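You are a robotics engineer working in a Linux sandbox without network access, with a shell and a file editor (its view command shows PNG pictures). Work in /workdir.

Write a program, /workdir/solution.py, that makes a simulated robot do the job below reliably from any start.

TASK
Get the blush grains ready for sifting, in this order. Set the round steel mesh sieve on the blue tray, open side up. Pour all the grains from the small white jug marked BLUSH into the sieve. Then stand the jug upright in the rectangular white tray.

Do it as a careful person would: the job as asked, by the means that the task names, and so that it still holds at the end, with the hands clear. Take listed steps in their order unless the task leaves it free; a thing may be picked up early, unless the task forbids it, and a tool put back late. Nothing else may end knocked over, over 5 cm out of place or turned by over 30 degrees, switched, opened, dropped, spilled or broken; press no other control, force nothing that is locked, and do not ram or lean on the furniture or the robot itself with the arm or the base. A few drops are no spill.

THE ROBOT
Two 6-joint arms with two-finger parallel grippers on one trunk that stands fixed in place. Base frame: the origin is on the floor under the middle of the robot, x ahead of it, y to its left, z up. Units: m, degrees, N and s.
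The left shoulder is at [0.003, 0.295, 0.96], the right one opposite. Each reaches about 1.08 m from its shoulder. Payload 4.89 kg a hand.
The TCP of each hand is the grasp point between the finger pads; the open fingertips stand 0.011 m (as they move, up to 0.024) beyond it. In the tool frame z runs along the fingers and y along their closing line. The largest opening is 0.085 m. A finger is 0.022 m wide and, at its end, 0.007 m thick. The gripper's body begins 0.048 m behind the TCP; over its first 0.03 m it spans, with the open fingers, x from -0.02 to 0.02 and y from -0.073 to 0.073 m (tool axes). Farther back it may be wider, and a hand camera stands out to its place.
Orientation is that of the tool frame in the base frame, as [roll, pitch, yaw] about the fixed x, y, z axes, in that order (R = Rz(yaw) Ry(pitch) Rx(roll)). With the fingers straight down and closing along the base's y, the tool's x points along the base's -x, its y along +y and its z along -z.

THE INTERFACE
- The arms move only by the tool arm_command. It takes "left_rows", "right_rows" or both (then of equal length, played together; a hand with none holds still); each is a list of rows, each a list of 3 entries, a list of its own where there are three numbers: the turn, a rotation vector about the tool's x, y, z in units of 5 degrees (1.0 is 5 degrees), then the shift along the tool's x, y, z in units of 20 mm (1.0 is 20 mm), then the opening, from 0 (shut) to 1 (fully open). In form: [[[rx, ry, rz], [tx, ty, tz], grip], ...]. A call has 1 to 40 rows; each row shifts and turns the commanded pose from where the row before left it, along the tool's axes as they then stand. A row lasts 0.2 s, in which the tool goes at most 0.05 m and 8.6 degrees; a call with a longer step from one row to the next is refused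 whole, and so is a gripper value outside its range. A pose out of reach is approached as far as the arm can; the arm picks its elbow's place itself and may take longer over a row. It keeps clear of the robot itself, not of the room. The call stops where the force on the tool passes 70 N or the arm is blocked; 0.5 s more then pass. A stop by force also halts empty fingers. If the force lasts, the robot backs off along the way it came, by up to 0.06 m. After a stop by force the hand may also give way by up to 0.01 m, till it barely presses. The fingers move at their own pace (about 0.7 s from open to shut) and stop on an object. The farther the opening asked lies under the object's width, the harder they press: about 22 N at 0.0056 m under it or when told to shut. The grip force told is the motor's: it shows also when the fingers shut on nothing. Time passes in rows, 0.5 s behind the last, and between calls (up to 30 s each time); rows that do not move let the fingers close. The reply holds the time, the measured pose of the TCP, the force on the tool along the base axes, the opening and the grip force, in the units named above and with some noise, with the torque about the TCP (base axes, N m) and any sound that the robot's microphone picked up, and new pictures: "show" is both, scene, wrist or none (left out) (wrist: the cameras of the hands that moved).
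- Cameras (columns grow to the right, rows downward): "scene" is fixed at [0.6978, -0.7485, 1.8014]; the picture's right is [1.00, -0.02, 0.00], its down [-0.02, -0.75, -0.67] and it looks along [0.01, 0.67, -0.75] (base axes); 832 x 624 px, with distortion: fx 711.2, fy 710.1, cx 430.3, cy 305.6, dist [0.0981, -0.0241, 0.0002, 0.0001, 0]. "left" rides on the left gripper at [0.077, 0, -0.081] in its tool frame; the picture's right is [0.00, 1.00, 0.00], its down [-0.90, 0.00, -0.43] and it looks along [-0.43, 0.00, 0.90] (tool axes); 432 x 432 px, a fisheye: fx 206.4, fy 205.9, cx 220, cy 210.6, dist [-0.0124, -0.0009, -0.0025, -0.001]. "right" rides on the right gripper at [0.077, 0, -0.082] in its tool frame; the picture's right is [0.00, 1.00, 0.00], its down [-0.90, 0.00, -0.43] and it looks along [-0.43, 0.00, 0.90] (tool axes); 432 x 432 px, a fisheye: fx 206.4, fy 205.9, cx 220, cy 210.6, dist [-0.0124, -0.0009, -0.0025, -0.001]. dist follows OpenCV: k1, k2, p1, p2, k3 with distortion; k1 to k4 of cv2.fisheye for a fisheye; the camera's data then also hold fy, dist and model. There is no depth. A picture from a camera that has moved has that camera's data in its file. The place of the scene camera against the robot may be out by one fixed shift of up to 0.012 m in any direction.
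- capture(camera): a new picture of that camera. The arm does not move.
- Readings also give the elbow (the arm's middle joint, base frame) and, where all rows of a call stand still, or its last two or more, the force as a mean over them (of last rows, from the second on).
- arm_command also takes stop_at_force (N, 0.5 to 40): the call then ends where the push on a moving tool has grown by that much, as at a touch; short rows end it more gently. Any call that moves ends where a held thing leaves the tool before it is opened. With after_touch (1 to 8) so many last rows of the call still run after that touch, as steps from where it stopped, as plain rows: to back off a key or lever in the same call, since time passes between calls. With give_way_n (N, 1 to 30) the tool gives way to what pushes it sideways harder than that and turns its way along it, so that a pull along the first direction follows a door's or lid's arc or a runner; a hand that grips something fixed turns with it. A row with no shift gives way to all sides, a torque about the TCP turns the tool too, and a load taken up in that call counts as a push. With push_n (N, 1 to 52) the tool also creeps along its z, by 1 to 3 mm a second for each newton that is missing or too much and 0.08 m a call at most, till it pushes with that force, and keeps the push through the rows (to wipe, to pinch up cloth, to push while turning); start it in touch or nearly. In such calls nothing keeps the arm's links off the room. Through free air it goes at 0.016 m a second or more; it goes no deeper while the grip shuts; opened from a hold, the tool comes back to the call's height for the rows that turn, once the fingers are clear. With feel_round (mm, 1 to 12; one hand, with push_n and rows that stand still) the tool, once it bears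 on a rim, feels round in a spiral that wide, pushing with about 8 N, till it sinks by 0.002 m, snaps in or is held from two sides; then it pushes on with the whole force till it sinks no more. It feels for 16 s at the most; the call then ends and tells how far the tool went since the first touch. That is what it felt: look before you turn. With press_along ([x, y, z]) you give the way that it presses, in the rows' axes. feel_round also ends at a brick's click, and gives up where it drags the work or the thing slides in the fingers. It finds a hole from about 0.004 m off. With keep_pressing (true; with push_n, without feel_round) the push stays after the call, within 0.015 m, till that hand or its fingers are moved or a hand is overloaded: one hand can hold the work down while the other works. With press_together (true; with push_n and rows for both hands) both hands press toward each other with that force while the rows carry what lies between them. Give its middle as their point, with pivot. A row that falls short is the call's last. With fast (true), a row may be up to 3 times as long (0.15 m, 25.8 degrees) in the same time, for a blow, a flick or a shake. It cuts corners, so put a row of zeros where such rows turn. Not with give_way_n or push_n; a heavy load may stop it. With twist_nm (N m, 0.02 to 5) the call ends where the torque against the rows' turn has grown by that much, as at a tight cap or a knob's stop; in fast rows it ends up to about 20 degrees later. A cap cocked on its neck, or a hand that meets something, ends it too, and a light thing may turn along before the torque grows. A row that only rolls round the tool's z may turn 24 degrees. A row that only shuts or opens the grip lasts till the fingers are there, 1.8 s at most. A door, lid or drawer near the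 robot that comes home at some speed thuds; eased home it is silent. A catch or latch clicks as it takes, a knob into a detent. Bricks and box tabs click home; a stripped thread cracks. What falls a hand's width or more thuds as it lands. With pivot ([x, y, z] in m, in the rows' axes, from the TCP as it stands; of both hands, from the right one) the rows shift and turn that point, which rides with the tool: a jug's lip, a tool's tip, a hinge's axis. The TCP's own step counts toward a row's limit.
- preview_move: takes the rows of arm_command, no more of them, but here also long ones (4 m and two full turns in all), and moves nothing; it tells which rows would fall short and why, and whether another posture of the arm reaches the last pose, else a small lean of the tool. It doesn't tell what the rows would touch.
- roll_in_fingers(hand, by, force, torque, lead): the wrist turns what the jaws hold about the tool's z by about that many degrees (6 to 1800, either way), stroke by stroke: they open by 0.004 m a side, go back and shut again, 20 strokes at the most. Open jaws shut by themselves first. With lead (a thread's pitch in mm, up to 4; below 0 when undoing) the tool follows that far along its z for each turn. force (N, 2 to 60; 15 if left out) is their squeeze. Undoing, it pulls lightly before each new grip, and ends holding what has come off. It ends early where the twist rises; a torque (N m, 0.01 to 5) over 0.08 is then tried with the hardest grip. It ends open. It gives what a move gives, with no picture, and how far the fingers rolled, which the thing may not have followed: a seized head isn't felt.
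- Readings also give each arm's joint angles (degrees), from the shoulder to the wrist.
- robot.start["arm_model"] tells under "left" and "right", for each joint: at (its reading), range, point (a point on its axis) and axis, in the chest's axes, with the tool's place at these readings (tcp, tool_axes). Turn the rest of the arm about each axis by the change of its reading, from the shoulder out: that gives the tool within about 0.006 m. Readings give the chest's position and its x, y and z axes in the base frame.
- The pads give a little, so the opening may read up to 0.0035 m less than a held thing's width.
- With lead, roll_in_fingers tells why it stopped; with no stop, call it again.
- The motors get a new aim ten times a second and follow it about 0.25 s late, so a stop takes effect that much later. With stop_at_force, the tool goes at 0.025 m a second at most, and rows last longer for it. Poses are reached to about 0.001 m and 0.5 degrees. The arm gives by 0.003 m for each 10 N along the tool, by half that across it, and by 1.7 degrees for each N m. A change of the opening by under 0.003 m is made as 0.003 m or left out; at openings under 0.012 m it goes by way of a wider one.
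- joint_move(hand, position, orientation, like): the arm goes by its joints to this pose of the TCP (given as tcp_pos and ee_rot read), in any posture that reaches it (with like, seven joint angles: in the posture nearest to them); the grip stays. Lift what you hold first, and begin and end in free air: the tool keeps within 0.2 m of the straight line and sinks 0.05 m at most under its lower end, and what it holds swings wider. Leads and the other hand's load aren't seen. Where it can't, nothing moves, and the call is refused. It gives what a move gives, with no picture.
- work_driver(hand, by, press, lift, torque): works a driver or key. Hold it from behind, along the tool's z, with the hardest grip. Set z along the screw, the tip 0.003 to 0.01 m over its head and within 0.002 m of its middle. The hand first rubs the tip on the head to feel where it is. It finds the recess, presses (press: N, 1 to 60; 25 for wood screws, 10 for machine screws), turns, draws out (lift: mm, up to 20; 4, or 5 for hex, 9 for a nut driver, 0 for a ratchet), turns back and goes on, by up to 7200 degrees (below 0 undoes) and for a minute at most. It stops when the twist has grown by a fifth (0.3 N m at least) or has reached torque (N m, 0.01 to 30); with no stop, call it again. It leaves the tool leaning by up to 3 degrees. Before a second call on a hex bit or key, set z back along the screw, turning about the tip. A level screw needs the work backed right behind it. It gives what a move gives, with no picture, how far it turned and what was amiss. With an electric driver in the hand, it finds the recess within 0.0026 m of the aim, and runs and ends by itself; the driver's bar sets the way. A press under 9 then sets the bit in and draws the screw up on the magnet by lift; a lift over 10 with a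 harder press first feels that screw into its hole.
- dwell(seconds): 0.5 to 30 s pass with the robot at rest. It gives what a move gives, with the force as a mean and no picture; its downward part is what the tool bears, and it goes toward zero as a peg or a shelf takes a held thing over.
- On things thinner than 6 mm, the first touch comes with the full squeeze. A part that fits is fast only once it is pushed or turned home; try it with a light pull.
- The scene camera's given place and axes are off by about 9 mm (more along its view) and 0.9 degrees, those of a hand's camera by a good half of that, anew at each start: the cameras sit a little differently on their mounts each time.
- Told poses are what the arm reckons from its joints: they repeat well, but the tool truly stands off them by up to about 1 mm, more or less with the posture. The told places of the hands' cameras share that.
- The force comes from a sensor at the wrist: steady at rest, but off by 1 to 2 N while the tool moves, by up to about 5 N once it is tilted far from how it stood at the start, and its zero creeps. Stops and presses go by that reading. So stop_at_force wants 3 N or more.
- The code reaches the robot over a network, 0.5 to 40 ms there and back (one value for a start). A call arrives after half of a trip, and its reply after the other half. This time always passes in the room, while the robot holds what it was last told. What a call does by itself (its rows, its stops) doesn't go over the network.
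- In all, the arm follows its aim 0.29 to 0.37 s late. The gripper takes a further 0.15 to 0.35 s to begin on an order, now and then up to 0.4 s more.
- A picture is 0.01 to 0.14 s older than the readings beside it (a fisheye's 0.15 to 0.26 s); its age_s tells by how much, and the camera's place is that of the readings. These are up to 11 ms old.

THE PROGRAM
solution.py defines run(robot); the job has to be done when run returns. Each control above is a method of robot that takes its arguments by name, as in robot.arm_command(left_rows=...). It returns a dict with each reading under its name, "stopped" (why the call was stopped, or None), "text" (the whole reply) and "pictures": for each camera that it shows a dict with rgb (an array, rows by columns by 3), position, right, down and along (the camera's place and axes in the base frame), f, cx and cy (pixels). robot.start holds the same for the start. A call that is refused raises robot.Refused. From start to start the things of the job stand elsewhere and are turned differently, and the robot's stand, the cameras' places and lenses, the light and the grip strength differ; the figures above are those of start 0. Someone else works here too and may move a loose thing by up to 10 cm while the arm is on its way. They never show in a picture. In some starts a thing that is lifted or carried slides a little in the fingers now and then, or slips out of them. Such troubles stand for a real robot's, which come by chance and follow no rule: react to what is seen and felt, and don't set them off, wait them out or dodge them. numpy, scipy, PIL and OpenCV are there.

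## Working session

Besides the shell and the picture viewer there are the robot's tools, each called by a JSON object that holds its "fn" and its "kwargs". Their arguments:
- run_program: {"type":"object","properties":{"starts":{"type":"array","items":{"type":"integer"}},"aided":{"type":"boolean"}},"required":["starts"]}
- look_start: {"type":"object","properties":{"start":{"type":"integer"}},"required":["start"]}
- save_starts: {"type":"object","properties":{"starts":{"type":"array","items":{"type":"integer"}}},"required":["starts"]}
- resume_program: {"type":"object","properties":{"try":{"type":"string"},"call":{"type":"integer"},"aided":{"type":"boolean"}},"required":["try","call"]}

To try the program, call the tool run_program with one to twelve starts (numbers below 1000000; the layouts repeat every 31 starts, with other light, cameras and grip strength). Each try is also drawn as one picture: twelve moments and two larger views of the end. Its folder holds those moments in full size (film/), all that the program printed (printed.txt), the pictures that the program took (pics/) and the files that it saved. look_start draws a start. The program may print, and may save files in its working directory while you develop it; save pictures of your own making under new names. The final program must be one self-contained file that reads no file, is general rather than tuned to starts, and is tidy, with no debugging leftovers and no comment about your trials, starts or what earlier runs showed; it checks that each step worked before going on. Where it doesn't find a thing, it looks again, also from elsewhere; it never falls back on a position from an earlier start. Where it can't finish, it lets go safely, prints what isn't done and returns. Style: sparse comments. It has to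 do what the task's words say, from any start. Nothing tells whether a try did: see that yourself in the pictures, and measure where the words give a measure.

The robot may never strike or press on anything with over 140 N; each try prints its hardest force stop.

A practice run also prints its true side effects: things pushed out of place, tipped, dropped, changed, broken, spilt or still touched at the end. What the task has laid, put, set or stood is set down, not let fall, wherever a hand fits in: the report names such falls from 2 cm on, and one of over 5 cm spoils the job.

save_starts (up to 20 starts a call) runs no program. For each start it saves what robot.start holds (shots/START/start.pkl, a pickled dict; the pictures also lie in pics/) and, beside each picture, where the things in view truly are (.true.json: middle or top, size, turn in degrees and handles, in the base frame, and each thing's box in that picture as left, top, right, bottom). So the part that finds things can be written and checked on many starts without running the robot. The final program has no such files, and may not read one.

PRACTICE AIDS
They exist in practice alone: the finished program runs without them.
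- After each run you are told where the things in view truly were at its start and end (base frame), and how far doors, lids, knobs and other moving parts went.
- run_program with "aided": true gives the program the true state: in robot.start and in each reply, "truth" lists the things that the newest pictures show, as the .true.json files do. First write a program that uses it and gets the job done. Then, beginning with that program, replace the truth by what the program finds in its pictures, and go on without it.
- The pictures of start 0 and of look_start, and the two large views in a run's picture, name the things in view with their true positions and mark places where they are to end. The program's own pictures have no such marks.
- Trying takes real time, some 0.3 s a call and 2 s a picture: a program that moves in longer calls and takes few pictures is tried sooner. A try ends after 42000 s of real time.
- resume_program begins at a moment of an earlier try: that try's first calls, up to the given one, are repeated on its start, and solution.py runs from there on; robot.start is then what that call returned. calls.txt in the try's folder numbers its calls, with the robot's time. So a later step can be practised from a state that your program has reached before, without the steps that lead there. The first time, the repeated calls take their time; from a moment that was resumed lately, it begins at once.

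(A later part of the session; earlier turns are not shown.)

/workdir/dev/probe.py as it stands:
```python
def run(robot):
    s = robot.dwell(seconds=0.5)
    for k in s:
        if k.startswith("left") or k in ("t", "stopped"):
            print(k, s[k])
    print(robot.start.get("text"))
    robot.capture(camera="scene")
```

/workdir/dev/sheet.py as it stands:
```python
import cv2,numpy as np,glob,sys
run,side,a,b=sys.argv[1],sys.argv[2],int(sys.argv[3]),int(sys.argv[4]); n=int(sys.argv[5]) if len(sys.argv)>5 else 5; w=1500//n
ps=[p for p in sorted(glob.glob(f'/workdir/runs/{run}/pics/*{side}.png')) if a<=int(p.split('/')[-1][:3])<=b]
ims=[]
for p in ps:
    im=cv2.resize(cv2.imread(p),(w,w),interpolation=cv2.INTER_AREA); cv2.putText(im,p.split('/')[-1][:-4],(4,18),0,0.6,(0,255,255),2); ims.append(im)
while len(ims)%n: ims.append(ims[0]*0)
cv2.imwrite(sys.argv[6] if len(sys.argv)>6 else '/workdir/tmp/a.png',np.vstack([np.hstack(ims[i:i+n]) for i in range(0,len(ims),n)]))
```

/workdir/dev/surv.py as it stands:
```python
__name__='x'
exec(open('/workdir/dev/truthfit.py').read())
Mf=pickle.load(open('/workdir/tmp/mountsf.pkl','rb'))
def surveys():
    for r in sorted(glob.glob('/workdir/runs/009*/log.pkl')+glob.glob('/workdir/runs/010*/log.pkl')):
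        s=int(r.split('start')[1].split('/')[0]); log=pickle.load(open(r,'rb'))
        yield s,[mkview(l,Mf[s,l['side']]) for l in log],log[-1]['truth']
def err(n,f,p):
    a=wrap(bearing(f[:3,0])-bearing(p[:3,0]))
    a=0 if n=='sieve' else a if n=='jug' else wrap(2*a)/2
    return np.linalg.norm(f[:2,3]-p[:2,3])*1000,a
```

View /workdir/runs/041_start1090/film.png

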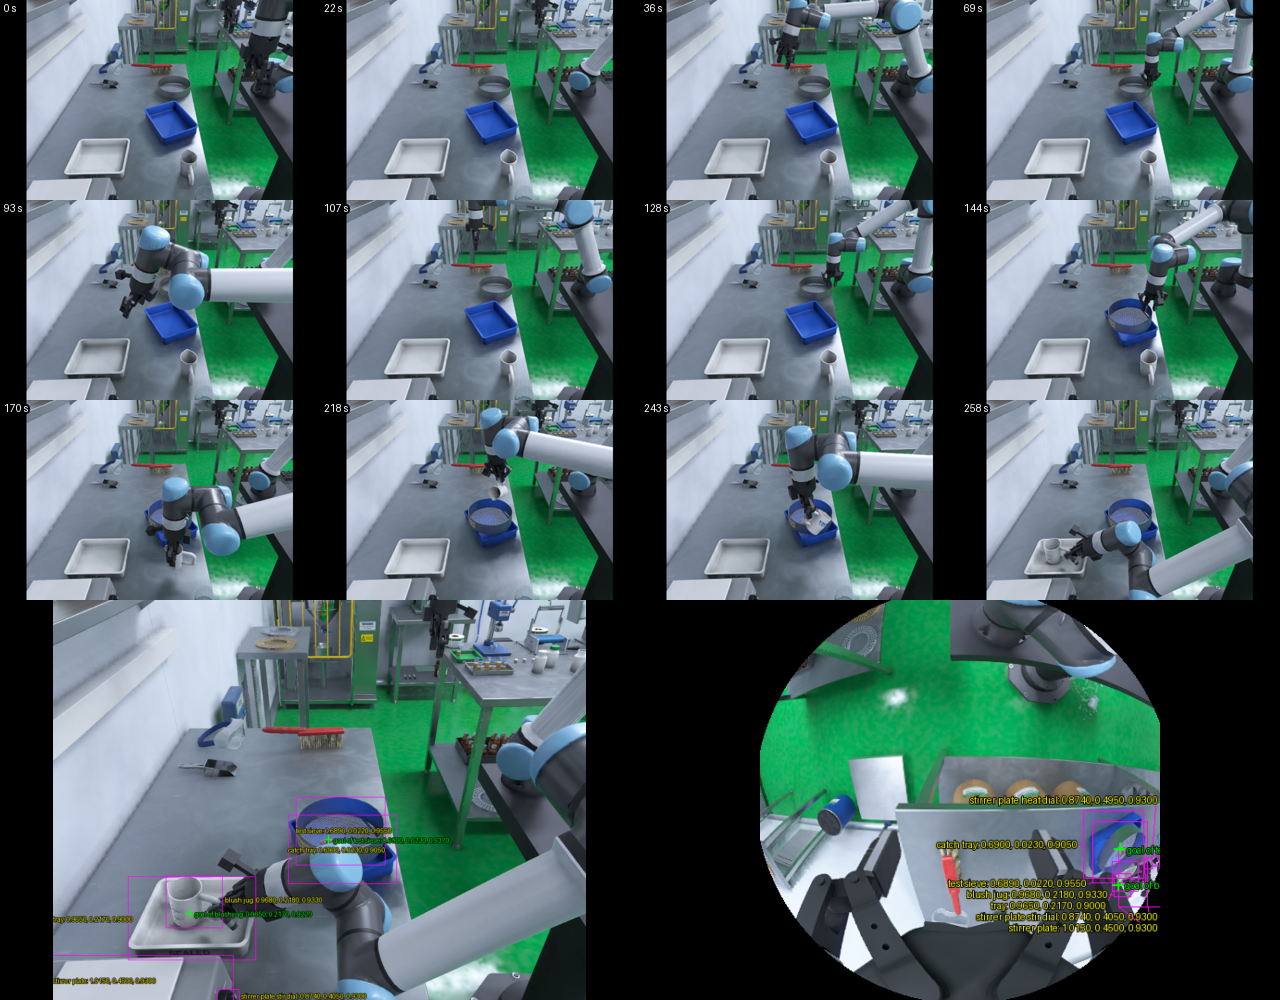

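```bash
cd /workdir; cat runs/038_start1091/printed.txt; cat runs/038_start1091/calls.txt | tr '\n' ';' ; ls runs/038_start1091/pics | grep png | tr '\n' ' '; cat shots/1091/pics/000_scene.true.json; echo; cat dev/test_plan.py; cat dev/p6_debug.py
```

```text
Trouble: the jug doesn't come to rest in its place
Done.
1 3.1 s arm_command;2 6.5 s arm_command;3 6.5 s capture;4 9.7 s arm_command;5 9.7 s capture;6 16.1 s arm_command;7 16.1 s capture;8 22.5 s arm_command;9 26.9 s arm_command;10 27.0 s capture;11 30.1 s arm_command;12 30.1 s capture;13 36.5 s arm_command;14 36.5 s capture;15 56.7 s arm_command;16 62.0 s arm_command;17 67.2 s arm_command;18 67.2 s capture;19 68.7 s arm_command;20 71.7 s arm_command;21 73.3 s arm_command;22 73.4 s capture;23 75.8 s arm_command;24 75.8 s capture;25 80.2 s arm_command;26 80.3 s capture;27 81.7 s arm_command;28 84.0 s arm_command;29 85.0 s dwell;30 86.7 s arm_command;31 88.5 s arm_command;32 88.5 s capture;33 95.0 s arm_command;34 99.3 s arm_command;35 99.3 s capture;36 100.7 s arm_command;37 103.8 s arm_command;38 106.0 s arm_command;39 106.1 s capture;40 107.9 s arm_command;41 107.9 s capture;42 114.6 s arm_command;43 121.0 s arm_command;44 121.0 s capture;45 123.3 s arm_command;46 124.5 s arm_command;47 126.2 s arm_command;48 126.2 s capture;49 127.9 s arm_command;50 127.9 s capture;51 129.5 s arm_command;52 130.6 s arm_command;53 131.8 s arm_command;54 131.9 s capture;55 133.3 s arm_command;56 133.4 s capture;57 134.9 s arm_command;58 136.0 s arm_command;59 137.2 s arm_command;60 137.3 s capture;61 138.7 s arm_command;62 138.7 s capture;63 140.2 s arm_command;64 141.4 s arm_command;65 142.6 s arm_command;66 142.7 s capture;67 144.9 s dwell;68 144.9 s capture;69 146.3 s arm_command;70 146.4 s capture;71 148.0 s arm_command;72 149.1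 s arm_command;73 150.8 s arm_command;74 150.8 s capture;75 152.2 s arm_command;76 152.2 s capture;77 153.8 s arm_command;78 155.0 s arm_command;79 156.2 s arm_command;80 156.3 s capture;81 157.7 s arm_command;82 157.7 s capture;83 159.2 s arm_command;84 160.3 s arm_command;85 161.5 s arm_command;86 161.5 s capture;87 163.0 s arm_command;88 163.0 s capture;89 164.6 s arm_command;90 165.7 s arm_command;91 166.9 s arm_command;92 167.0 s capture;93 168.9 s arm_command;94 169.9 s dwell;95 171.4 s arm_command;96 173.2 s arm_command;97 175.1 s arm_command;98 181.7 s arm_command;99 181.7 s capture;100 184.5 s arm_command;101 184.6 s capture;102 190.9 s arm_command;103 191.0 s capture;104 197.3 s arm_command;105 201.8 s arm_command;106 201.8 s capture;107 204.6 s arm_command;108 204.6 s capture;109 211.0 s arm_command;110 211.1 s capture;111 226.9 s arm_command;112 233.7 s arm_command;113 233.8 s capture;114 235.2 s arm_command;115 238.2 s arm_command;116 239.7 s arm_command;117 239.7 s capture;118 243.1 s arm_command;119 243.1 s capture;120 249.6 s arm_command;121 255.9 s arm_command;122 262.1 s arm_command;123 262.1 s capture;124 264.2 s arm_command;125 271.8 s arm_command;126 274.3 s dwell;127 278.8 s arm_command;128 278.8 s capture;129 286.5 s arm_command;130 293.7 s arm_command;131 293.8 s capture;132 298.4 s arm_command;133 301.1 s arm_command;134 302.1 s dwell;135 303.7 s arm_command;136 305.6 s arm_command;137 305.6 s capture;138 309.1 s arm_command;139 309.1 s capture;140 315.5 s arm_command;000_left.png 000_right.png 000_scene.png 004_left.png 006_left.png 009_left.png 013_right.png 016_right.png 019_right.png 026_right.png 031_right.png 033_right.png 036_right.png 043_right.png 047_left.png 053_left.png 055_left.png 060_left.png 064_left.png 067_left.png 071_left.png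 073_left.png 078_left.png 080_left.png 085_left.png 087_left.png 089_left.png 094_left.png 096_left.png 100_left.png 102_left.png 107_left.png 109_left.png 113_left.png 122_left.png 124_left.png 126_left.png 130_right.png 132_right.png 135_right.png 139_left.png 144_left.png 146_left.png 151_left.png 157_left.png 161_left.png 168_left.png 170_left.png {"time_s": 0.0, "things": [{"name": "test sieve", "centre": [0.753, -0.287, 0.905], "size": [0.2, 0.2, 0.05], "yaw": 58.0, "tilt": 0, "foot_top_z": [0.88, 0.93], "box": [403, 249, 511, 341]}, {"name": "catch tray", "centre": [0.77, 0.042, 0.905], "size": [0.22, 0.17, 0.05], "yaw": -90.0, "tilt": 0, "foot_top_z": [0.88, 0.93], "box": [322, 358, 473, 514]}, {"name": "blush jug", "centre": [0.62, 0.115, 0.92], "size": [0.115, 0.06, 0.08], "yaw": 109.0, "tilt": 0, "foot_top_z": [0.88, 0.96], "handles": [[0.636, 0.068, 0.924]], "box": [473, 445, 520, 536]}, {"name": "tray", "centre": [1.006, 0.151, 0.9], "size": [0.2, 0.16, 0.04], "yaw": 131.0, "tilt": 0, "foot_top_z": [0.88, 0.92], "box": [149, 389, 304, 552]}]}
exec(open('/workdir/dev/surv.py').read())
def things_of(t): return {n:true_pose(t,n) for n in TRUE}
class Fake:
    def __init__(s,t,front): s.t,s.front=t,front
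    def clutter(s,xy):
        d=outline_distance(xy-[0.965,0.5],(0.15,0.1),0.01)
        if 'beaker' in s.t: d=np.minimum(d,np.linalg.norm(xy-s.t['beaker']['centre'][:2],axis=-1)-0.045)
        return d
maps=pickle.load(open('/workdir/tmp/maps.pkl','rb'))
def map_of(s,t):
    if s in maps:
        m=BenchMap.__new__(BenchMap); m.distance,m.front,_=maps[s]; return m
    return Fake(t,0.519)
def without(th,n): return {k:v for k,v in th.items() if k!=n}
def seats(th): return [upright(*(th['blue'][:3,3]+0.05*UP),bearing(th['sieve'][:3,0])+a) for a in (0,30,-30,60,-60)]
if len(sys.argv)>1:
  for s in eval(sys.argv[1]):
    d,t=load(s); th=things_of(t); t0=time.time(); m=map_of(s,t)
    P={a:Planner(Kinematics(d,a)) for a in SIDES}
    room=Room(0.88,without(th,'sieve'),m); st=seats(th)
    h=P['right'].first_hold(WALL,th['sieve'],P['right'].wall_holds(th['sieve'],st[0]),room,st)
    msg=f"{s} sieve {h is not None} {time.time()-t0:.1f}s"; t0=time.time()
    th['sieve']=st[0]; room=Room(0.88,without(th,'jug'),m); L=P['left']
    tilts=L.handle_tilts(room,True); msg+=f" tilts {tilts} {time.time()-t0:.1f}s"; t0=time.time()
    h=L.handle_grip(th['jug'],tilts,room)
    if h is None and tilts:
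        st=L.bench_stands(th['jug'][:3,3],tilts,room); b=L.first_hold(BODY,th['jug'],body_holds(th['jug']),room,st)
        msg+=f" RELOCATE {len(st)} {b is not None}"
        if b is not None:
            path,stand=L.route(BODY,moved(th['jug']@b,BODY.lift*UP),b,room,st); msg+=f" by {np.round(apart(stand,th['jug']),2)}"; th['jug']=stand
            h=L.handle_grip(th['jug'],tilts,room)
    if h is not None:
        tilt=np.degrees(np.arccos(-h[2,2])); hold=handle_hold(tilt); G=moved(th['jug']@h,HANDLE.lift*UP)
        r=L.pour(G,hold,room); msg+=f" tilt {tilt:.0f}"
        if r is None: msg+=' NOPOUR'
        else:
            path,ang,tip=r; J=tip[-1]@np.linalg.inv(hold); lip=apply(J,LIP)[0]-th['sieve'][:3,3]
            msg+=f" first {ang[0]} az {wrap(bearing(J[:3,1])-90):.0f} lip {lip.round(3)}"
            k=np.searchsorted(ang,60); st=L.tray_stands(hold,room)
            r=L.route(HANDLE,tip[k],hold,room,st); r2=L.route(HANDLE,G,hold,room,st)
            msg+=f" stands {len(st)} route {r is not None} {r2 is not None}"
    print(msg,f'{time.time()-t0:.1f}s',flush=True)


import pickle, traceback, time as _time
_f = open("trace.txt", "w"); _log = []; _T = {}; _now = [0.0]
_TRUE = {'sieve': 'test sieve', 'jug': 'blush jug', 'blue': 'catch tray', 'white': 'tray'}
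def _note(*a): print(f"[{_now[0]:.0f}]", *a, file=_f, flush=True)
def _err(n, P):
    t = _T.get(_TRUE[n])
    if P is None: return ""
    s = f"at {P[:3, 3].round(3).tolist()} lean {lean(P):.0f}"
    if t is None: return s
    c = apply(P, {"sieve": [0, 0, .025], "jug": [-.0195, 0, .04], "blue": [0, 0, .025], "white": [0, 0, .02]}[n])[0]
    e = (c - t["centre"]) * 1000
    a = wrap(bearing(P[:3, 0]) - t["yaw"]); a = 0 if n == "sieve" else a if n == "jug" else wrap(2 * a) / 2
    return s + f" | err {e.round(0).tolist()} yaw {a:.0f} truelean {t['tilt']}" + (" BAD" if np.abs(e).max() > 9 else "")
def _wrap(owner, name, after=None, before=None):
    old = owner[name] if isinstance(owner, dict) else getattr(owner, name)
    def new(*a, **k):
        if before: before(*a, **k)
        r = old(*a, **k)
        if after: after(r, *a, **k)
        return r
    owner.__setitem__(name, new) if isinstance(owner, dict) else setattr(owner, name, new)
class _Spy:
    def __init__(s, r): s.r = r; s.start = r.start; s.Refused = r.Refused
    def __getattr__(s, n):
        def f(**k):
            r = getattr(s.r, n)(**k); _now[0] = r.get("t", _now[0])
            _T.update({t["name"]: t for t in r.get("truth") or []})
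            if r.get("stopped"): _note("STOP", r["stopped"][:90])
            if n == "capture": s.pic = r["pictures"][k["camera"]]
            return r
        return f
def _looked(v, a):
    _log.append(dict(side=a.side, tag="", pic=a.robot.pic, state={k: x for k, x in a.state.items() if k not in ("pictures", "text", "truth")}, truth=dict(_T), mount=a.mount[0],
                     things=dict(a.scene.things), hold=a.hold, grasp=a.grasp and tuple(a.grasp)))
_wrap(Arm, "look", _looked)
_wrap(Scene, "search", lambda r, s, n, views, *a: _note(f"  #{len(_log) - 1} search {n} x{len(views)} q {r[1]:.2f}", _err(n, r[0])))
_wrap(globals(), "fit_in_hand", lambda r, n, v, P: _note(f"  #{len(_log) - 1} in hand {n} q {r[1]:.2f} moved {np.round(apart(P, r[0]), 3).tolist()}", _err(n, r[0])))
_wrap(View, "grains", lambda r, *a: _note(f"  grains {r:.3f}"))
for _n in ("grip", "set_down", "pour", "let_go", "release"):
    _wrap(Hand, _n, before=lambda h, *a, _n=_n: _note("take" if _n == "grip" else _n, h.side, a[0].thing + str(a[0].lift) if _n == "grip" else "", "open", h.opening))
_wrap(Hand, "lower", lambda r, h, goal: _note("  lowered", r, ((h.pose[:3, 3] - goal[:3, 3]) * 1000).round(0).tolist(), "F", h.state[h.side + "_force"]))
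_wrap(Job, "survey", before=lambda j: _note("SURVEY", f"cpu {_time.process_time():.0f}"))
_wrap(Trouble, "__init__", before=lambda t, m: _note("TROUBLE", m[:110]))
import os, json
_sab = {"n": 0, "mode": None}
_follow = Arm.follow
def _dropping(a, path, *x, **k):
    m = _sab["mode"]
    if m and getattr(a, "grasp", None) is {"jug": HANDLE, "sieve": WALL}[m[0]]:
        _sab["n"] += 1
        if _sab["n"] - 1 == m[1]:
            _sab["mode"] = None
            if len(m) > 3:
                room = a.room(); jug = a.scene.things["jug"]; load = carried("jug", a.hold); way = None
                for spot in room.spots(jug[:3, 3], 0.06)[:60:2]:
                    for turn in (0, 20, -20, 40, -40, 60, -60, 90, -90, 120, -120):
                        goal = (frame(rot(UP, m[3] + turn) @ rot([0, 1, 0], 75) @ rot(UP, m[4]), spot + 0.045 * UP - 0.04 * heading(m[3] + turn)) if m[4] else frame(rot(UP, m[3] + turn) @ rot([0, 1, 0], -27), spot + 0.032 * UP)) @ a.hold
                        if way is None and a.plan.gaps(moved(goal, 0.01 * UP)[None], room, 0.03, load)[0] > 0.004:
                            way = a.plan.swing(a.pose, moved(goal, 0.1 * UP), room, 0.03, load, load[:, :3].mean(0), (0.3, 1))
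                            if way is not None: way = np.vstack([way, line(way[-1], goal)])
                _follow(a, way, 0.02, 4); a.set_opening(0.04); a.wait(0.5); a.go(backed(a.pose, 0.08)); a.go(moved(a.pose, 0.05 * UP))
            else:
                _follow(a, path[:max(int(len(path) * m[2]), 2)], *x, **k)
            _note("DROP", m, a.pose[:3, 3].round(3).tolist())
            a.set_opening(0.03); a.wait(0.5); a.set_opening(0.0)
            raise Trouble("dropped for a test")
    return _follow(a, path, *x, **k)
Arm.follow = _dropping
_run = run
def run(robot):
    if os.path.exists("/workdir/tmp/drops.json"):
        modes = json.load(open("/workdir/tmp/drops.json"))
        _sab["mode"] = modes[int(os.getcwd().split("start")[-1]) % len(modes)]
    try: _run(_Spy(robot))
    except Exception: _note(traceback.format_exc()); print("CRASH", traceback.format_exc()[-300:])
    _note("END", f"cpu {_time.process_time():.0f}")
    pickle.dump(_log, open("log.pkl", "wb"))
if os.path.exists("/workdir/tmp/seed.pkl"):
    _seed = pickle.load(open("/workdir/tmp/seed.pkl", "rb"))
    def _seeded(r, j, robot):
        j.scene.things.update(_seed["things"])
        if "hold" in _seed:
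            j.scene.map = BenchMap.__new__(BenchMap); j.scene.map.__dict__.update(_seed["map"]); j.scene.front = j.scene.map.front
            h = j.hands[SIDES.index(_seed["side"])]; h.grasp, h.hold, h.aim, h.mount = globals()[_seed["grasp"]], _seed["hold"], 0.0, (_seed["mount"], 0.8)
            h.taken_hold = h.hold
            nxt = j.next_step; todo = [h.measure]
            j.next_step = lambda: todo.pop() if todo else nxt()
    _wrap(Job, "__init__", _seeded)
_wrap(Hand, "release", before=lambda h: _note("  at", h.pose[:3, 3].round(3).tolist(), h.state[h.side + "_force"], {k: (t["centre"], t["tilt"]) for k, t in _T.items() if "sieve" in k or "jug" in k}))
```

View /workdir/runs/038_start1091/film.png

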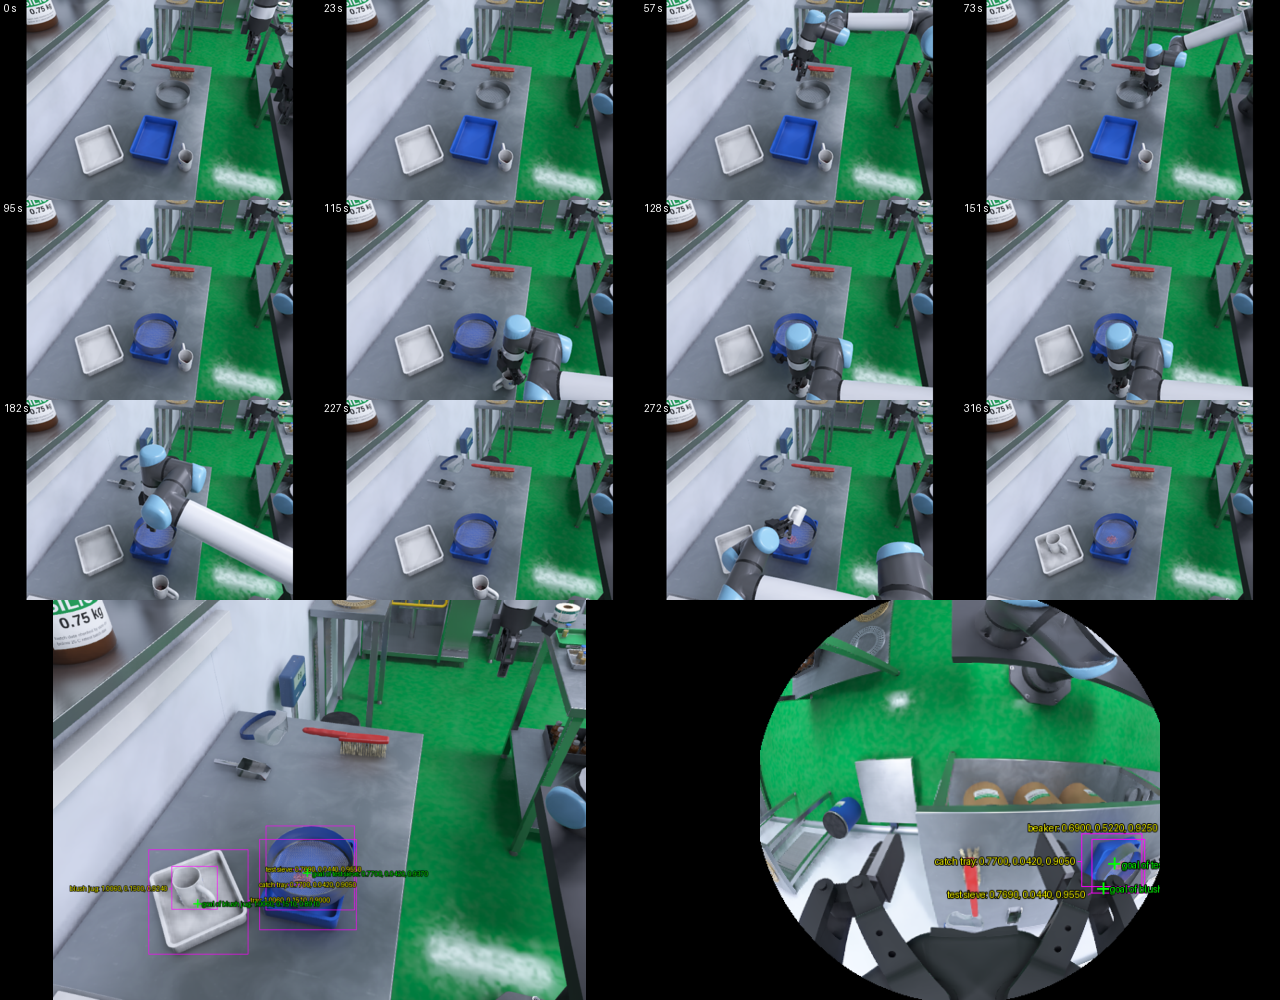

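```bash
cd /workdir; cp dev/probe.py solution.py; python3 dev/sheet.py 038_start1091 left 47 115 5; cp dev/probe.py solution.py
```

```text
(no output)
```

{"fn": "resume_program", "kwargs": {"try": "038_start1091", "call": 46}}

```text
start 1091: the program ran to its end; ended at 126 s after 2 calls; force stops 0; side effects: blush jug is still touched; picture: runs/042_start1091/film.png
truly, at the start (base frame, m): test sieve middle [0.753, -0.287, 0.905], turned 58.0 degrees; catch tray middle [0.77, 0.042, 0.905], turned -90.0 degrees; blush jug middle [0.62, 0.115, 0.92], turned 109.0 degrees; tray middle [1.006, 0.151, 0.9], turned 131.0 degrees
truly, at the end (base frame, m): test sieve middle [0.769, 0.044, 0.955], turned 58.0 degrees; catch tray middle [0.77, 0.042, 0.905], turned -90.0 degrees; blush jug middle [0.671, 0.265, 0.92], turned -16.0 degrees; tray middle [1.006, 0.151, 0.9], turned 131.0 degrees; beaker middle [0.69, 0.522, 0.925], turned -172.0 degrees; stirrer plate stir dial middle [0.874, 0.455, 0.93], turned to 0.0 degrees (shut 0.0, open 180.0); stirrer plate heat dial middle [0.874, 0.545, 0.93], turned to 270.0 degrees (shut 270.0, open 0.0); weighing dish middle [0.67, 0.66, 0.89], turned 180.0 degrees; stirrer plate middle [1.015, 0.5, 0.93], turned -90.0 degrees
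truly, parts that move: stirrer plate stir dial turns from 0 (shut) to 180 (open) degrees: 0 at the start, 0 to 0 on the way, 0 at the end; stirrer plate heat dial turns from 270 (shut) to 0 (open) degrees: 270 at the start, 270 to 270 on the way, 270 at the end
stopped None
t 125.5
left_tcp_pos [0.6896, 0.2586, 0.9547]
left_ee_rot [-179.9, 0.9, -14.8]
left_force [0.7, -0.3, -0.2]
left_mean force [0.57, -0.15, -0.14]
left_ft_torque [-0.03, 0.03, 0.02]
left_opening 0.0591
left_gripper_force 30.4
left_joint angles [2.6, 24.6, 0.0, 87.6, 111.3, 90.3, 167.8]
left_elbow [0.236, 0.405, 1.346]
t: 124.5
left_tcp_pos: [0.6897, 0.2585, 0.9547]
left_ee_rot: [-179.8, 0.9, -14.8]
left_force: [0.2, 0.2, 0.6]
left_ft_torque: [-0.06, 0.05, 0.01]
left_opening: 0.0591
left_gripper_force: 31.1
left_joint angles: [2.6, 24.6, 0.0, 87.6, 111.4, 90.3, 167.8]
left_elbow: [0.236, 0.405, 1.346]
right_tcp_pos: [0.3897, -0.5199, 1.2093]
right_ee_rot: [-179.8, -0.2, 180.0]
right_force: [0.1, 0.6, 0.2]
right_ft_torque: [-0.1, 0.02, 0.0]
right_opening: 0.0852
right_gripper_force: 0.1
right_joint angles: [-39.5, -22.3, 0.0, 97.8, 75.4, 90.3, -39.5]
right_elbow: [-0.0599, -0.312, 1.3529]
left joints allow a turn about the tool's z of: [340.0, 0.0]
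chest position: [-0.0, -0.0, 0.96]
chest axes: [[1.0, 0.0, 0.0], [0.0, 1.0, 0.0], [0.0, 0.0, 1.0]]
stopped in row 3 (left hand): the force on the tool changed by as much as was asked; the commanded pose now lies on the row's line, as far along as the tool got
```

View /workdir/tmp/a.png

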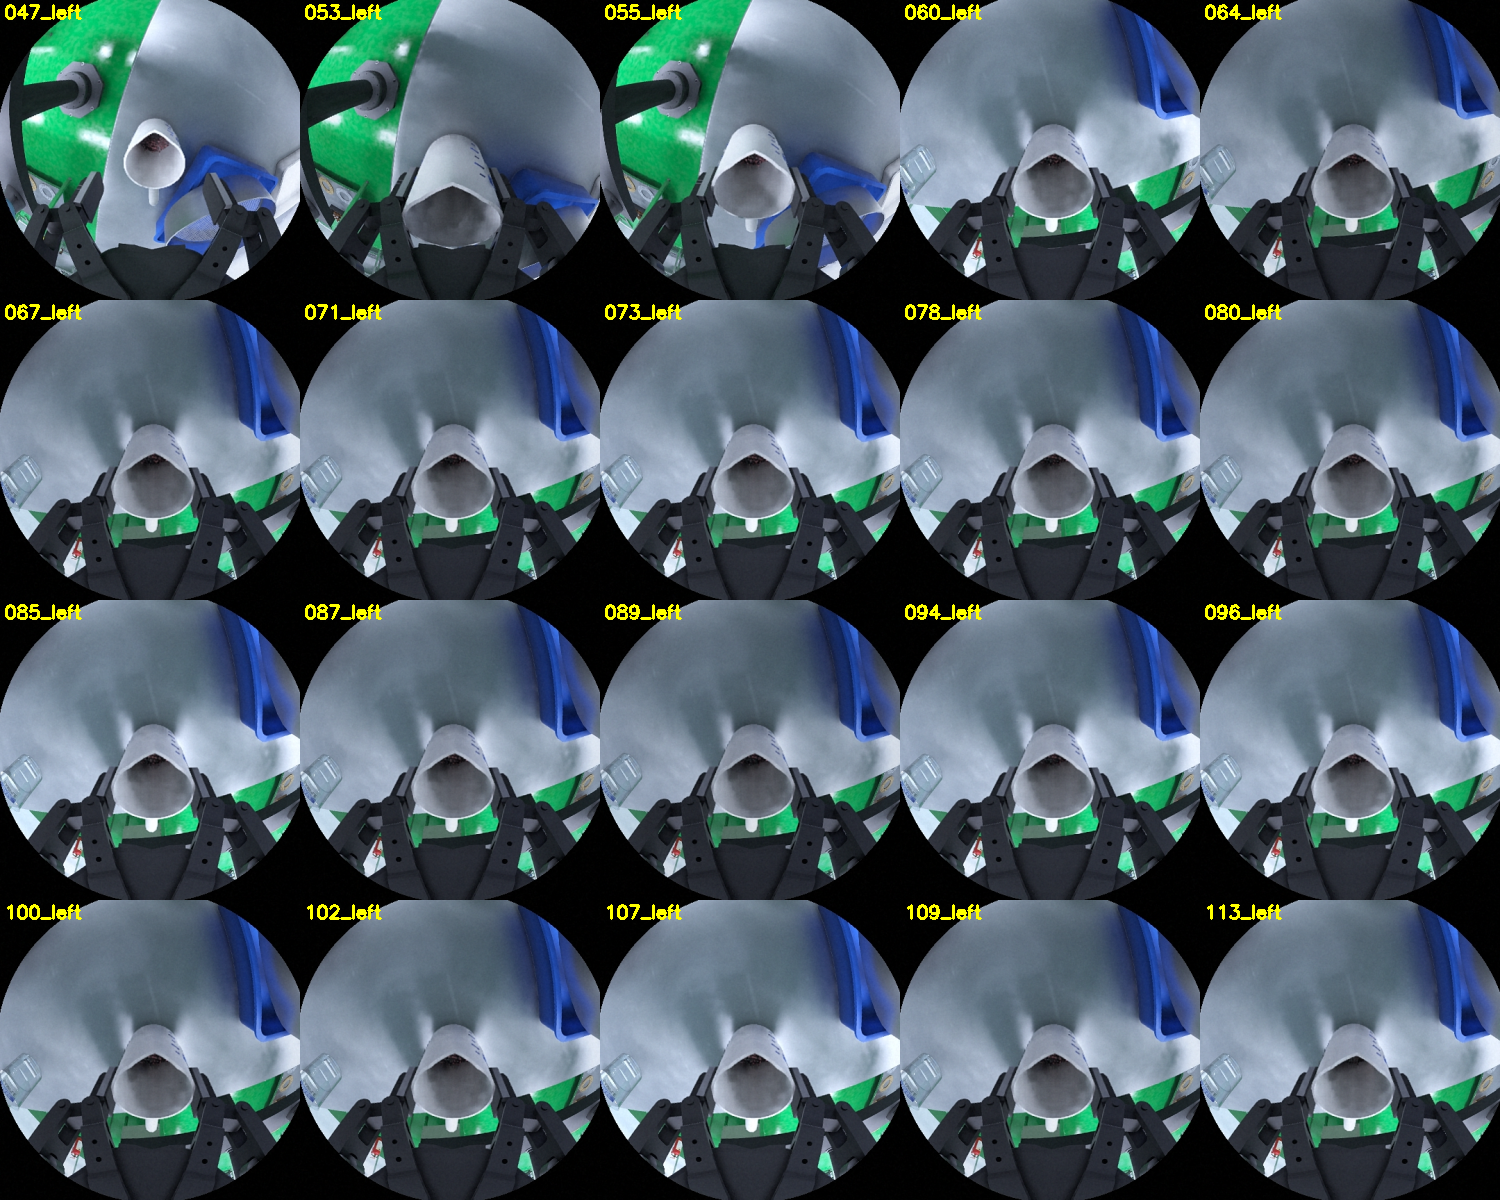

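```bash
cd /workdir; cp old/final_candidate4.py solution.py; cat dev/p2b_models.py dev/p2d_eyes.py; cat dev/surv.py; ls tmp/*.pkl; ls shots | tr '\n' ' '
```

```text
# ---------------------------------------------------------------- edge models

# straight edges of one open finger in the tool frame: from, to (mm), and the brighter side
FINGER_EDGES = np.array([
    [[11.4, 43.7, 3.8], [11.3, 43.7, -24.4], [0, 1, 0]],
    [[-10.5, 42.6, 5.3], [-10.3, 42.5, -24.6], [0, -1, 0]],
    [[6.3, 42.8, 9.9], [-6.8, 42.7, 9.8], [0, 0, 1]],
    [[11.2, 49.3, -7.0], [11.2, 49.2, -26.1], [0, -1, 0]],
    [[17.1, 37.6, -58.6], [17.3, 28.9, -68.8], [0, 1, 0]],
    [[-11.7, 61.4, -47.0], [-12.3, 59.3, -66.2], [0, -1, 0]],
    [[12.0, 73.3, -44.3], [11.2, 72.1, -59.6], [0, 1, 0]],
    [[10.0, 13.8, -49.6], [9.9, 6.8, -49.6], [0, 0, 1]],
    [[9.9, 5.8, -50.1], [9.8, 1.5, -51.3], [0, 0, 1]]])
HANDLE_BENDS = [[x, 0, z] for x, z in ((-0.034, 0.07), (-0.058, 0.0675), (-0.0665, 0.064), (-0.07, 0.056),
                                       (-0.07, 0.03), (-0.0665, 0.0225), (-0.058, 0.02), (-0.034, 0.02))]


def edge(points, along, out, contrast=0):
    """Edge points with their direction, their outer side, and +1 or -1 if that side is brighter or darker."""
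    return np.c_[np.hstack(np.broadcast_arrays(points, along, out)), np.full(len(points), contrast)]


def circle(radius, z, count):
    out = heading(np.arange(count) * 360.0 / count)
    return radius * out + z * UP, np.cross(UP, out), out


def curve(points, count):
    """Evenly spaced points along a polyline, and its direction there."""
    points = np.asarray(points, float)
    run = np.append(0, np.cumsum(np.linalg.norm(np.diff(points, axis=0), axis=1)))
    marks = np.linspace(0, run[-1], 2 * count + 1)
    dense = np.stack([np.interp(marks, run, c) for c in points.T], -1)
    along = dense[2::2] - dense[:-2:2]
    return dense[1::2], along / np.linalg.norm(along, axis=1, keepdims=True)


def loop(points, count):
    points, along = curve(points, count)
    return points, along, np.cross(along, UP)


def through_mouth(points, eye, radius, top):
    """Whether points in an open cylinder can be seen through its mouth."""
    mouth = points + (eye - points) * ((top - points[:, 2]) / (eye[2] - points[:, 2]))[:, None]
    return (np.hypot(mouth[:, 0], mouth[:, 1]) < radius) & (eye[2] > top)


def tray_rim(name, inset, count):
    centres = np.array([[1, 1, 0], [-1, 1, 0], [-1, -1, 0], [1, -1, 0]]) * (np.array(TRAYS[name]) / 2 - TRAY_CORNER)
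    arcs = [c + (TRAY_CORNER - inset) * heading(90.0 * k + np.linspace(0, 90, 7)) for k, c in enumerate(centres)]
    return loop(np.vstack(arcs + [arcs[0][:1]]) + TRAYS[name][2] * UP, count)


def jug_rim(radius, count):
    angles = np.linspace(0, 360, 73)
    spout = (LIP[0] - JUG_RADIUS) * np.clip(1 - np.abs(wrap(angles)) / 36.0, 0, 1) ** 1.6
    return loop((radius + spout)[:, None] * heading(angles) + JUG_HEIGHT * UP, count)


SIEVE_EDGES = [edge(*circle(SIEVE_RADIUS - SIEVE_WALL, SIEVE_HEIGHT, 96), 1),
               edge(*circle(SIEVE_RADIUS, SIEVE_HEIGHT, 96)),
               edge(*circle(SIEVE_RADIUS - 0.0005, 0.0, 48)),
               edge(*circle(SIEVE_RADIUS - 0.0078, 0.0035, 48), -1)]
JUG_EDGES = [edge(*jug_rim(JUG_RADIUS + 0.0007, 48), -1), edge(*jug_rim(JUG_RADIUS - 0.0032, 48), 1),
             edge(*circle(JUG_FOOT_RADIUS - 0.001, 0.0, 36), -1)]
TRAY_EDGES = {name: np.vstack([edge(*tray_rim(name, 0.0, 110), contrast), edge(*tray_rim(name, TRAY_LIP, 60), 1)])
              for name, contrast in (("blue", 0), ("white", -1))}
HANDLE_LINE = curve(HANDLE_BENDS, 20)


def facing(edges, eye):
    return ((eye - edges[:, :3]) * edges[:, 6:9]).sum(1)


def sieve_model(eye):
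    inner, outer, foot, mesh = SIEVE_EDGES
    near = facing(outer, eye) > 0
    return np.vstack([inner[~near], outer[near], foot[facing(foot, eye) > 0.03],
                      mesh[through_mouth(mesh[:, :3], eye, SIEVE_RADIUS - 0.008, SIEVE_HEIGHT)]])


def jug_model(eye):
    outer, inner, foot = JUG_EDGES
    near, flat = facing(outer, eye) > 0, np.hypot(eye[0], eye[1])
    parts = [outer[~near], inner[near]] if eye[2] > JUG_HEIGHT + 0.01 else [outer[near]]
    parts.append(foot[(facing(foot, eye) > 0.02) & (np.abs(foot[:, 1]) > 0.009) | (eye[2] < 0)])
    slope = (JUG_RADIUS - JUG_FOOT_RADIUS) / JUG_HEIGHT
    tangent = (JUG_FOOT_RADIUS + slope * eye[2]) / max(flat, 1e-6)
    for side in (-1, 1) if tangent < 0.6 else ():
        out = heading(bearing(eye) + side * np.degrees(np.arccos(tangent)))
        parts.append(edge(*curve([(JUG_FOOT_RADIUS + slope * z) * out + z * UP for z in (0.003, 0.07)], 10), out, -1))
    middle, along = HANDLE_LINE
    sight = (eye - middle) / np.linalg.norm(eye - middle, axis=1, keepdims=True)
    across = np.cross(along, sight)
    slant = np.linalg.norm(across, axis=1)
    across /= slant[:, None] + 1e-12
    ray = middle[:, None] + np.linspace(0.005, 0.13, 14)[:, None] * sight[:, None]
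    hidden = (np.hypot(ray[..., 0], ray[..., 1]) < JUG_RADIUS + 0.001) & (np.abs(ray[..., 2] - 0.04) < 0.04)
    shown = ~hidden.any(1) & (slant > 0.3)
    parts += [edge(middle + side * HANDLE_RADIUS * across, along, side * across, -1)[shown] for side in (-1, 1)]
    return np.vstack(parts)


MODELS = {"sieve": sieve_model, "jug": jug_model,
          "blue": lambda eye: TRAY_EDGES["blue"], "white": lambda eye: TRAY_EDGES["white"]}


def find_mount(view):
    """How the camera sits against its told place, from the open fingers; and how well they match."""
    view.open = view.lit
    fingers = np.linalg.inv(view.camera) @ view.tool
    edges = np.vstack([edge(*curve(apply(fingers, e[:2] / 1000), 8), fingers[:3, :3] @ e[2], 1)
                       for e in np.vstack([FINGER_EDGES, FINGER_EDGES * [1, -1, 1]])])

    def model(eye):
        return edges

    points, _, normal, _ = view.outline(model, view.camera)
    shifts = np.array(list(itertools.product(np.linspace(-0.018, 0.018, 19), repeat=3))) @ view.camera[:3, :3].T
    uv = view.project(points + shifts[:, None])
    rise = sum(read(cv2.GaussianBlur(g.mean(2) * view.lit, (0, 0), 1.5), uv) * n
               for g, n in zip((view.gx, view.gy), normal.T))
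    best = np.argsort(-(rise / (np.abs(rise) + 0.02)).mean(1))[:3]
    pose, quality = max((fit([view], model, moved(view.camera, shift), [0.006] * 3 + [0.35] * 3, view.camera,
                             (4, 3, 2, 2)) for shift in shifts[best]), key=lambda found: found[1])
    return np.linalg.inv(pose) @ view.camera, quality


# ---------------------------------------------------------------- finding things

# how far a fit may shift and turn a thing (m, degrees)
FLAT = (0.02, 0.02, 1e-5, 1e-3, 1e-3, 15.0)
FREE = (0.02, 0.02, 0.01, 8.0, 8.0, 15.0)
IN_HAND = {"sieve": (0.002, 0.001, 0.004, 2.5, 7.0, 4.0), "jug": (0.004, 0.001, 0.004, 1.0, 9.0, 1.5)}
FOUND = {"sieve": 0.36, "jug": 0.33, "blue": 0.36, "white": 0.4}
FOUND_IN_HAND, SURE, FEW_POINTS = 0.32, 0.55, 22
RIM_HEIGHT = BENCH_HEIGHT + TRAYS["blue"][2]
LEVELS = {"sieve": [BENCH_HEIGHT, RIM_HEIGHT], "jug": [BENCH_HEIGHT, RIM_HEIGHT + 0.004],
          "blue": [BENCH_HEIGHT], "white": [BENCH_HEIGHT]}
WHOLE_BENCH = [np.array([x, y, 0]) for x in np.arange(0.5, 1.15, 0.1) for y in np.arange(-0.6, 0.65, 0.1)]


def best(fits):
    return max(fits, key=lambda found: found[1])


def standing(name, level, like=None):
    """Upright poses to try; a tray's are turned much `like` a given pose, for one corner looks like another."""
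    yaws = {"sieve": [0], "jug": range(0, 360, 20)}.get(name, range(0, 180, 5))
    if name in TRAYS and like is not None:
        yaws = bearing(like[:3, 0]) + np.arange(-30, 31, 5)
    return [upright(0, 0, level, yaw) for yaw in yaws]


def fallen(name, level):
    if name == "sieve":
        return [frame(rot(heading(axis), tilt), (level + SIEVE_RADIUS * np.sin(np.radians(tilt))) * UP)
                for tilt in (8, 15, 22, 30) for axis in range(0, 360, 20)]
    heel = np.array([-JUG_FOOT_RADIUS, 0, 0])
    on_handle = frame(rot([0, 1, 0], -23), heel) @ frame(np.eye(3), -heel)
    shapes = lying(1), lying(-1), on_handle
    return [upright(0, 0, level, yaw) @ shape for yaw in range(0, 360, 12) for shape in shapes]


def propped():
    """Poses of the jug fallen against a tray's rim."""
    ways = itertools.product(range(0, 360, 20), (45, 70, 95), (0, 120, 180, 240))
    turns = np.array([rot(UP, yaw) @ rot([0, 1, 0], tilt) @ rot(UP, roll) for yaw, tilt, roll in ways])
    return list(frame(turns, RIM_HEIGHT * UP - JUG_HEIGHT / 2 * turns[:, :, 2]))


def right_colour(name, pose, views):
    """The share of the thing's rim that has the thing's colour."""
    if name == "sieve":
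        return 1.0
    rim = jug_rim(JUG_RADIUS - 0.001, 24)[0] if name == "jug" else tray_rim(name, TRAY_LIP / 2, 60)[0]
    rgb = np.vstack([view.colours(apply(pose, rim)) for view in views]) + 1
    right = rgb[:, 2] > 1.5 * rgb[:, 0] if name == "blue" else rgb.max(1) < 1.5 * rgb.min(1)
    return right.sum() / max(len(right), 1)


def shows_well(view, name, pose):
    """Near enough, and not edge-on to the sieve, whose rim would then fit any straight edge."""
    eye = apply(np.linalg.inv(pose), view.eye)[0]
    return np.linalg.norm(eye) < 0.55 and (name != "sieve" or eye[2] > SIEVE_HEIGHT + 0.05)


def refine(name, pose, views, spread, least=50):
    views = [view for view in views if shows_well(view, name, pose)]
    if not views:
        return pose, 0.0
    pose, quality = fit(views, MODELS[name], pose, spread, least=least)
    return pose, quality * min(right_colour(name, pose, views) / 0.85, 1.0)


def polish(name, pose, views, spread, least=50):
    """Refines from several starts, since a jug fits nearly as well turned, and a tray shifted by its lip."""
    starts = [(0, 0, 0, 0)]
    if name == "jug":
        starts += [(0, 0, 0, turn) for turn in ((-10, 10) if lean(pose) < 45 else range(20, 360, 20))]
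    elif name in TRAYS:
        starts += [(*(TRAY_LIP * heading(way)), 0) for way in range(0, 360, 45)]
    return best(refine(name, pose @ upright(*start), views, spread, least) for start in starts)


def fit_in_hand(name, view, pose):
    model, spread = MODELS[name], IN_HAND[name]
    scale = np.r_[spread[:3], np.radians(spread[3:])]
    slides = nudges(view.tool, np.random.default_rng(0).normal(size=(4000, 6)) * scale)
    points, _, normal, _ = (a[::2] for a in view.outline(model, pose))
    likely = slides[np.argsort(-view.rough_match(apply(slides, points), normal))[:6]]
    return best(fit([view], model, start, spread, view.tool, (5, 3, 2, 2)) for start in [pose, *(likely @ pose)])


class Scene:
    """Where the things of the job are, as the hand cameras have shown them."""

    def __init__(self):
        self.things, self.map, self.front = {}, None, 0.0

    def room(self, *without):
        return Room({name: pose for name, pose in self.things.items() if name not in without}, self.map)

    def offset(self, name, base):
        return apply(np.linalg.inv(self.things[base]), self.things[name][:3, 3])[0]

    def settle(self, name, pose, views):
        """Lets a found thing lean as it likes, and stands it flat again if it hardly does."""
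        pose, quality = refine(name, pose, views, FREE)
        level = min(LEVELS[name], key=lambda z: abs(z - pose[2, 3]))
        if name == "jug" and any(gap_to(tray, self.things[tray], np.append(pose[:2, 3], level + TRAY_FLOOR / 2)) < 0
                                 for tray in TRAYS if tray in self.things):
            level += TRAY_FLOOR
        if lean(pose) < (4 if name == "sieve" else 15) and abs(level - pose[2, 3]) < 0.01:
            flat, flat_quality = refine(name, upright(*pose[:2, 3], level, bearing(pose[:3, 0])), views, FLAT)
            if flat_quality > 0.8 * quality:
                return flat, flat_quality
        return pose, quality

    def unhidden(self, name, views, held):
        hiders = [other for other in (("sieve", "jug") if name in TRAYS else held) if other in self.things]
        return [view.behind([hull(other, self.things[other]) for other in hiders]) for view in views]

    def supported(self, name, pose):
        """Whether the thing would be over the bench; a raised jug has to be in the sieve."""
        middle = apply(pose, 0.04 * UP)[0]
        if name == "jug" and middle[2] > RIM_HEIGHT + 0.02:
            return np.linalg.norm((middle - self.things["sieve"][:3, 3])[:2]) < SIEVE_RADIUS
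        return middle[0] > self.front - 0.01

    def guesses(self, name, views, centres):
        """Yields sets of poses to try: (shapes, places, spread of the fit, the quality that makes them needless)."""
        last = self.things.get(name)
        for level in LEVELS[name]:
            yield standing(name, level, last if len(views) == 1 else None), centres, FLAT, SURE
        if last is None or name in TRAYS:
            return
        near = [centre for centre in centres if np.linalg.norm((centre - last[:3, 3])[:2]) < 0.27]
        for level in LEVELS[name] if name == "jug" else [BENCH_HEIGHT]:
            yield fallen(name, level), near, FREE, SURE
        if name == "jug" and len(views) > 1:
            yield propped(), near, FREE, FOUND[name]

    def search(self, name, views, centres, tile, held):
        """The thing's likeliest pose and its quality. Only a thing that was seen before is sought lying or leaning."""
        masked, last, found = self.unhidden(name, views, held), self.things.get(name), (None, 0.0)
        if last is not None:
            found = polish(name, last, masked, FLAT if lean(last) < 1 else FREE, FEW_POINTS)
        for shapes, places, spread, enough in self.guesses(name, views, centres):
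            if found[1] < enough:
                poses = (pose for pose in scan(views, MODELS[name], shapes, places, tile)
                         if self.supported(name, pose) and right_colour(name, pose, masked) > 0.5)
                fits = [refine(name, pose, masked, spread) for pose in itertools.islice(poses, 8 + len(shapes) // 2)]
                fits += [polish(name, best(fits)[0], masked, spread)] if fits else []
                bar = max(found[1], FOUND[name]) * (1.0 if spread is FLAT else 1.2)
                found = best([found] + [new for new in fits if new[1] > bar])
        return self.settle(name, found[0], masked) if name not in TRAYS and found[1] > 0.2 else found

    def locate(self, name, views, centres=WHOLE_BENCH, tile=0.1, held=()):
        pose, quality = self.search(name, views, centres, tile, held)
        if quality < FOUND[name]:
            raise Trouble(f"the {NAMES[name]} isn't seen")
        self.things[name] = pose

    def track(self, name, view, held=()):
        """Looks for a thing in one near picture, round its last place, unless that place is hidden."""
        if len(self.unhidden(name, [view], held)[0].outline(MODELS[name], self.things[name])[0]) < FEW_POINTS:
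            return
        x, y, z = self.things[name][:3, 3]
        tile = np.clip(0.3 * np.linalg.norm(view.eye - [x, y, z + 0.05]), 0.045, 0.1)
        steps = tile * np.arange(-round(0.12 / tile), round(0.12 / tile) + 1)
        self.locate(name, [view], [np.array([x + a, y + b, 0]) for a in steps for b in steps], tile, held)

    def seats(self):
        """Poses of the sieve on the blue tray's rim."""
        (x, y), yaw = self.things["blue"][:2, 3], bearing(self.things["sieve"][:3, 0])
        return [upright(x, y, RIM_HEIGHT, yaw + turn) for turn in (0, 30, -30, 60, -60)]

    def sieve_rests(self):
        """Whether the sieve lies level at the height of the blue tray's rim."""
        return lean(self.things["sieve"]) < 6 and abs(self.things["sieve"][2, 3] - RIM_HEIGHT) < 0.012

    def sieve_seated(self):
        return self.sieve_rests() and (np.abs(self.offset("sieve", "blue")[:2]) < (0.025, 0.013)).all()

    def jug_stands_in_tray(self):
        floor = np.array(TRAYS["white"][:2]) / 2 - TRAY_LIP - JUG_FOOT_RADIUS
        return lean(self.things["jug"]) < 5 and (np.abs(self.offset("jug", "white")) < (*floor, 0.01)).all()

    def grains_in(self, name, view):
        radius, z = (JUG_RADIUS - 0.007, JUG_HEIGHT) if name == "jug" else (SIEVE_RADIUS - 0.015, 0.004)
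        return view.grains(apply(self.things[name], circle(radius, z, 24)[0])) > 0.004
__name__='x'
exec(open('/workdir/dev/truthfit.py').read())
Mf=pickle.load(open('/workdir/tmp/mountsf.pkl','rb'))
def surveys():
    for r in sorted(glob.glob('/workdir/runs/009*/log.pkl')+glob.glob('/workdir/runs/010*/log.pkl')):
        s=int(r.split('start')[1].split('/')[0]); log=pickle.load(open(r,'rb'))
        yield s,[mkview(l,Mf[s,l['side']]) for l in log],log[-1]['truth']
def err(n,f,p):
    a=wrap(bearing(f[:3,0])-bearing(p[:3,0]))
    a=0 if n=='sieve' else a if n=='jug' else wrap(2*a)/2
    return np.linalg.norm(f[:2,3]-p[:2,3])*1000,a
tmp/maps.pkl
tmp/mounts.pkl
tmp/mounts2.pkl
tmp/mounts3.pkl
tmp/mountsf.pkl
tmp/s87.pkl
tmp/scenes.pkl
0 1 10 1005 1012 1017 1026 1036 1037 1038 1039 1040 1041 1042 1043 1044 1045 1046 1047 1048 1049 1050 1051 1052 1053 1054 1055 1056 1057 1058 1059 1060 1061 1062 1063 1064 1065 1066 1067 1068 1069 1070 1071 1072 1073 1074 1075 1076 1077 1078 1079 1080 1081 1082 1083 1090 1091 11 12 13 14 15 16 17 18 19 2 20 21 22 23 24 25 26 27 28 29 3 30 31 32 33 34 35 36 37 38 39 4 5 6 7 8 9 
```

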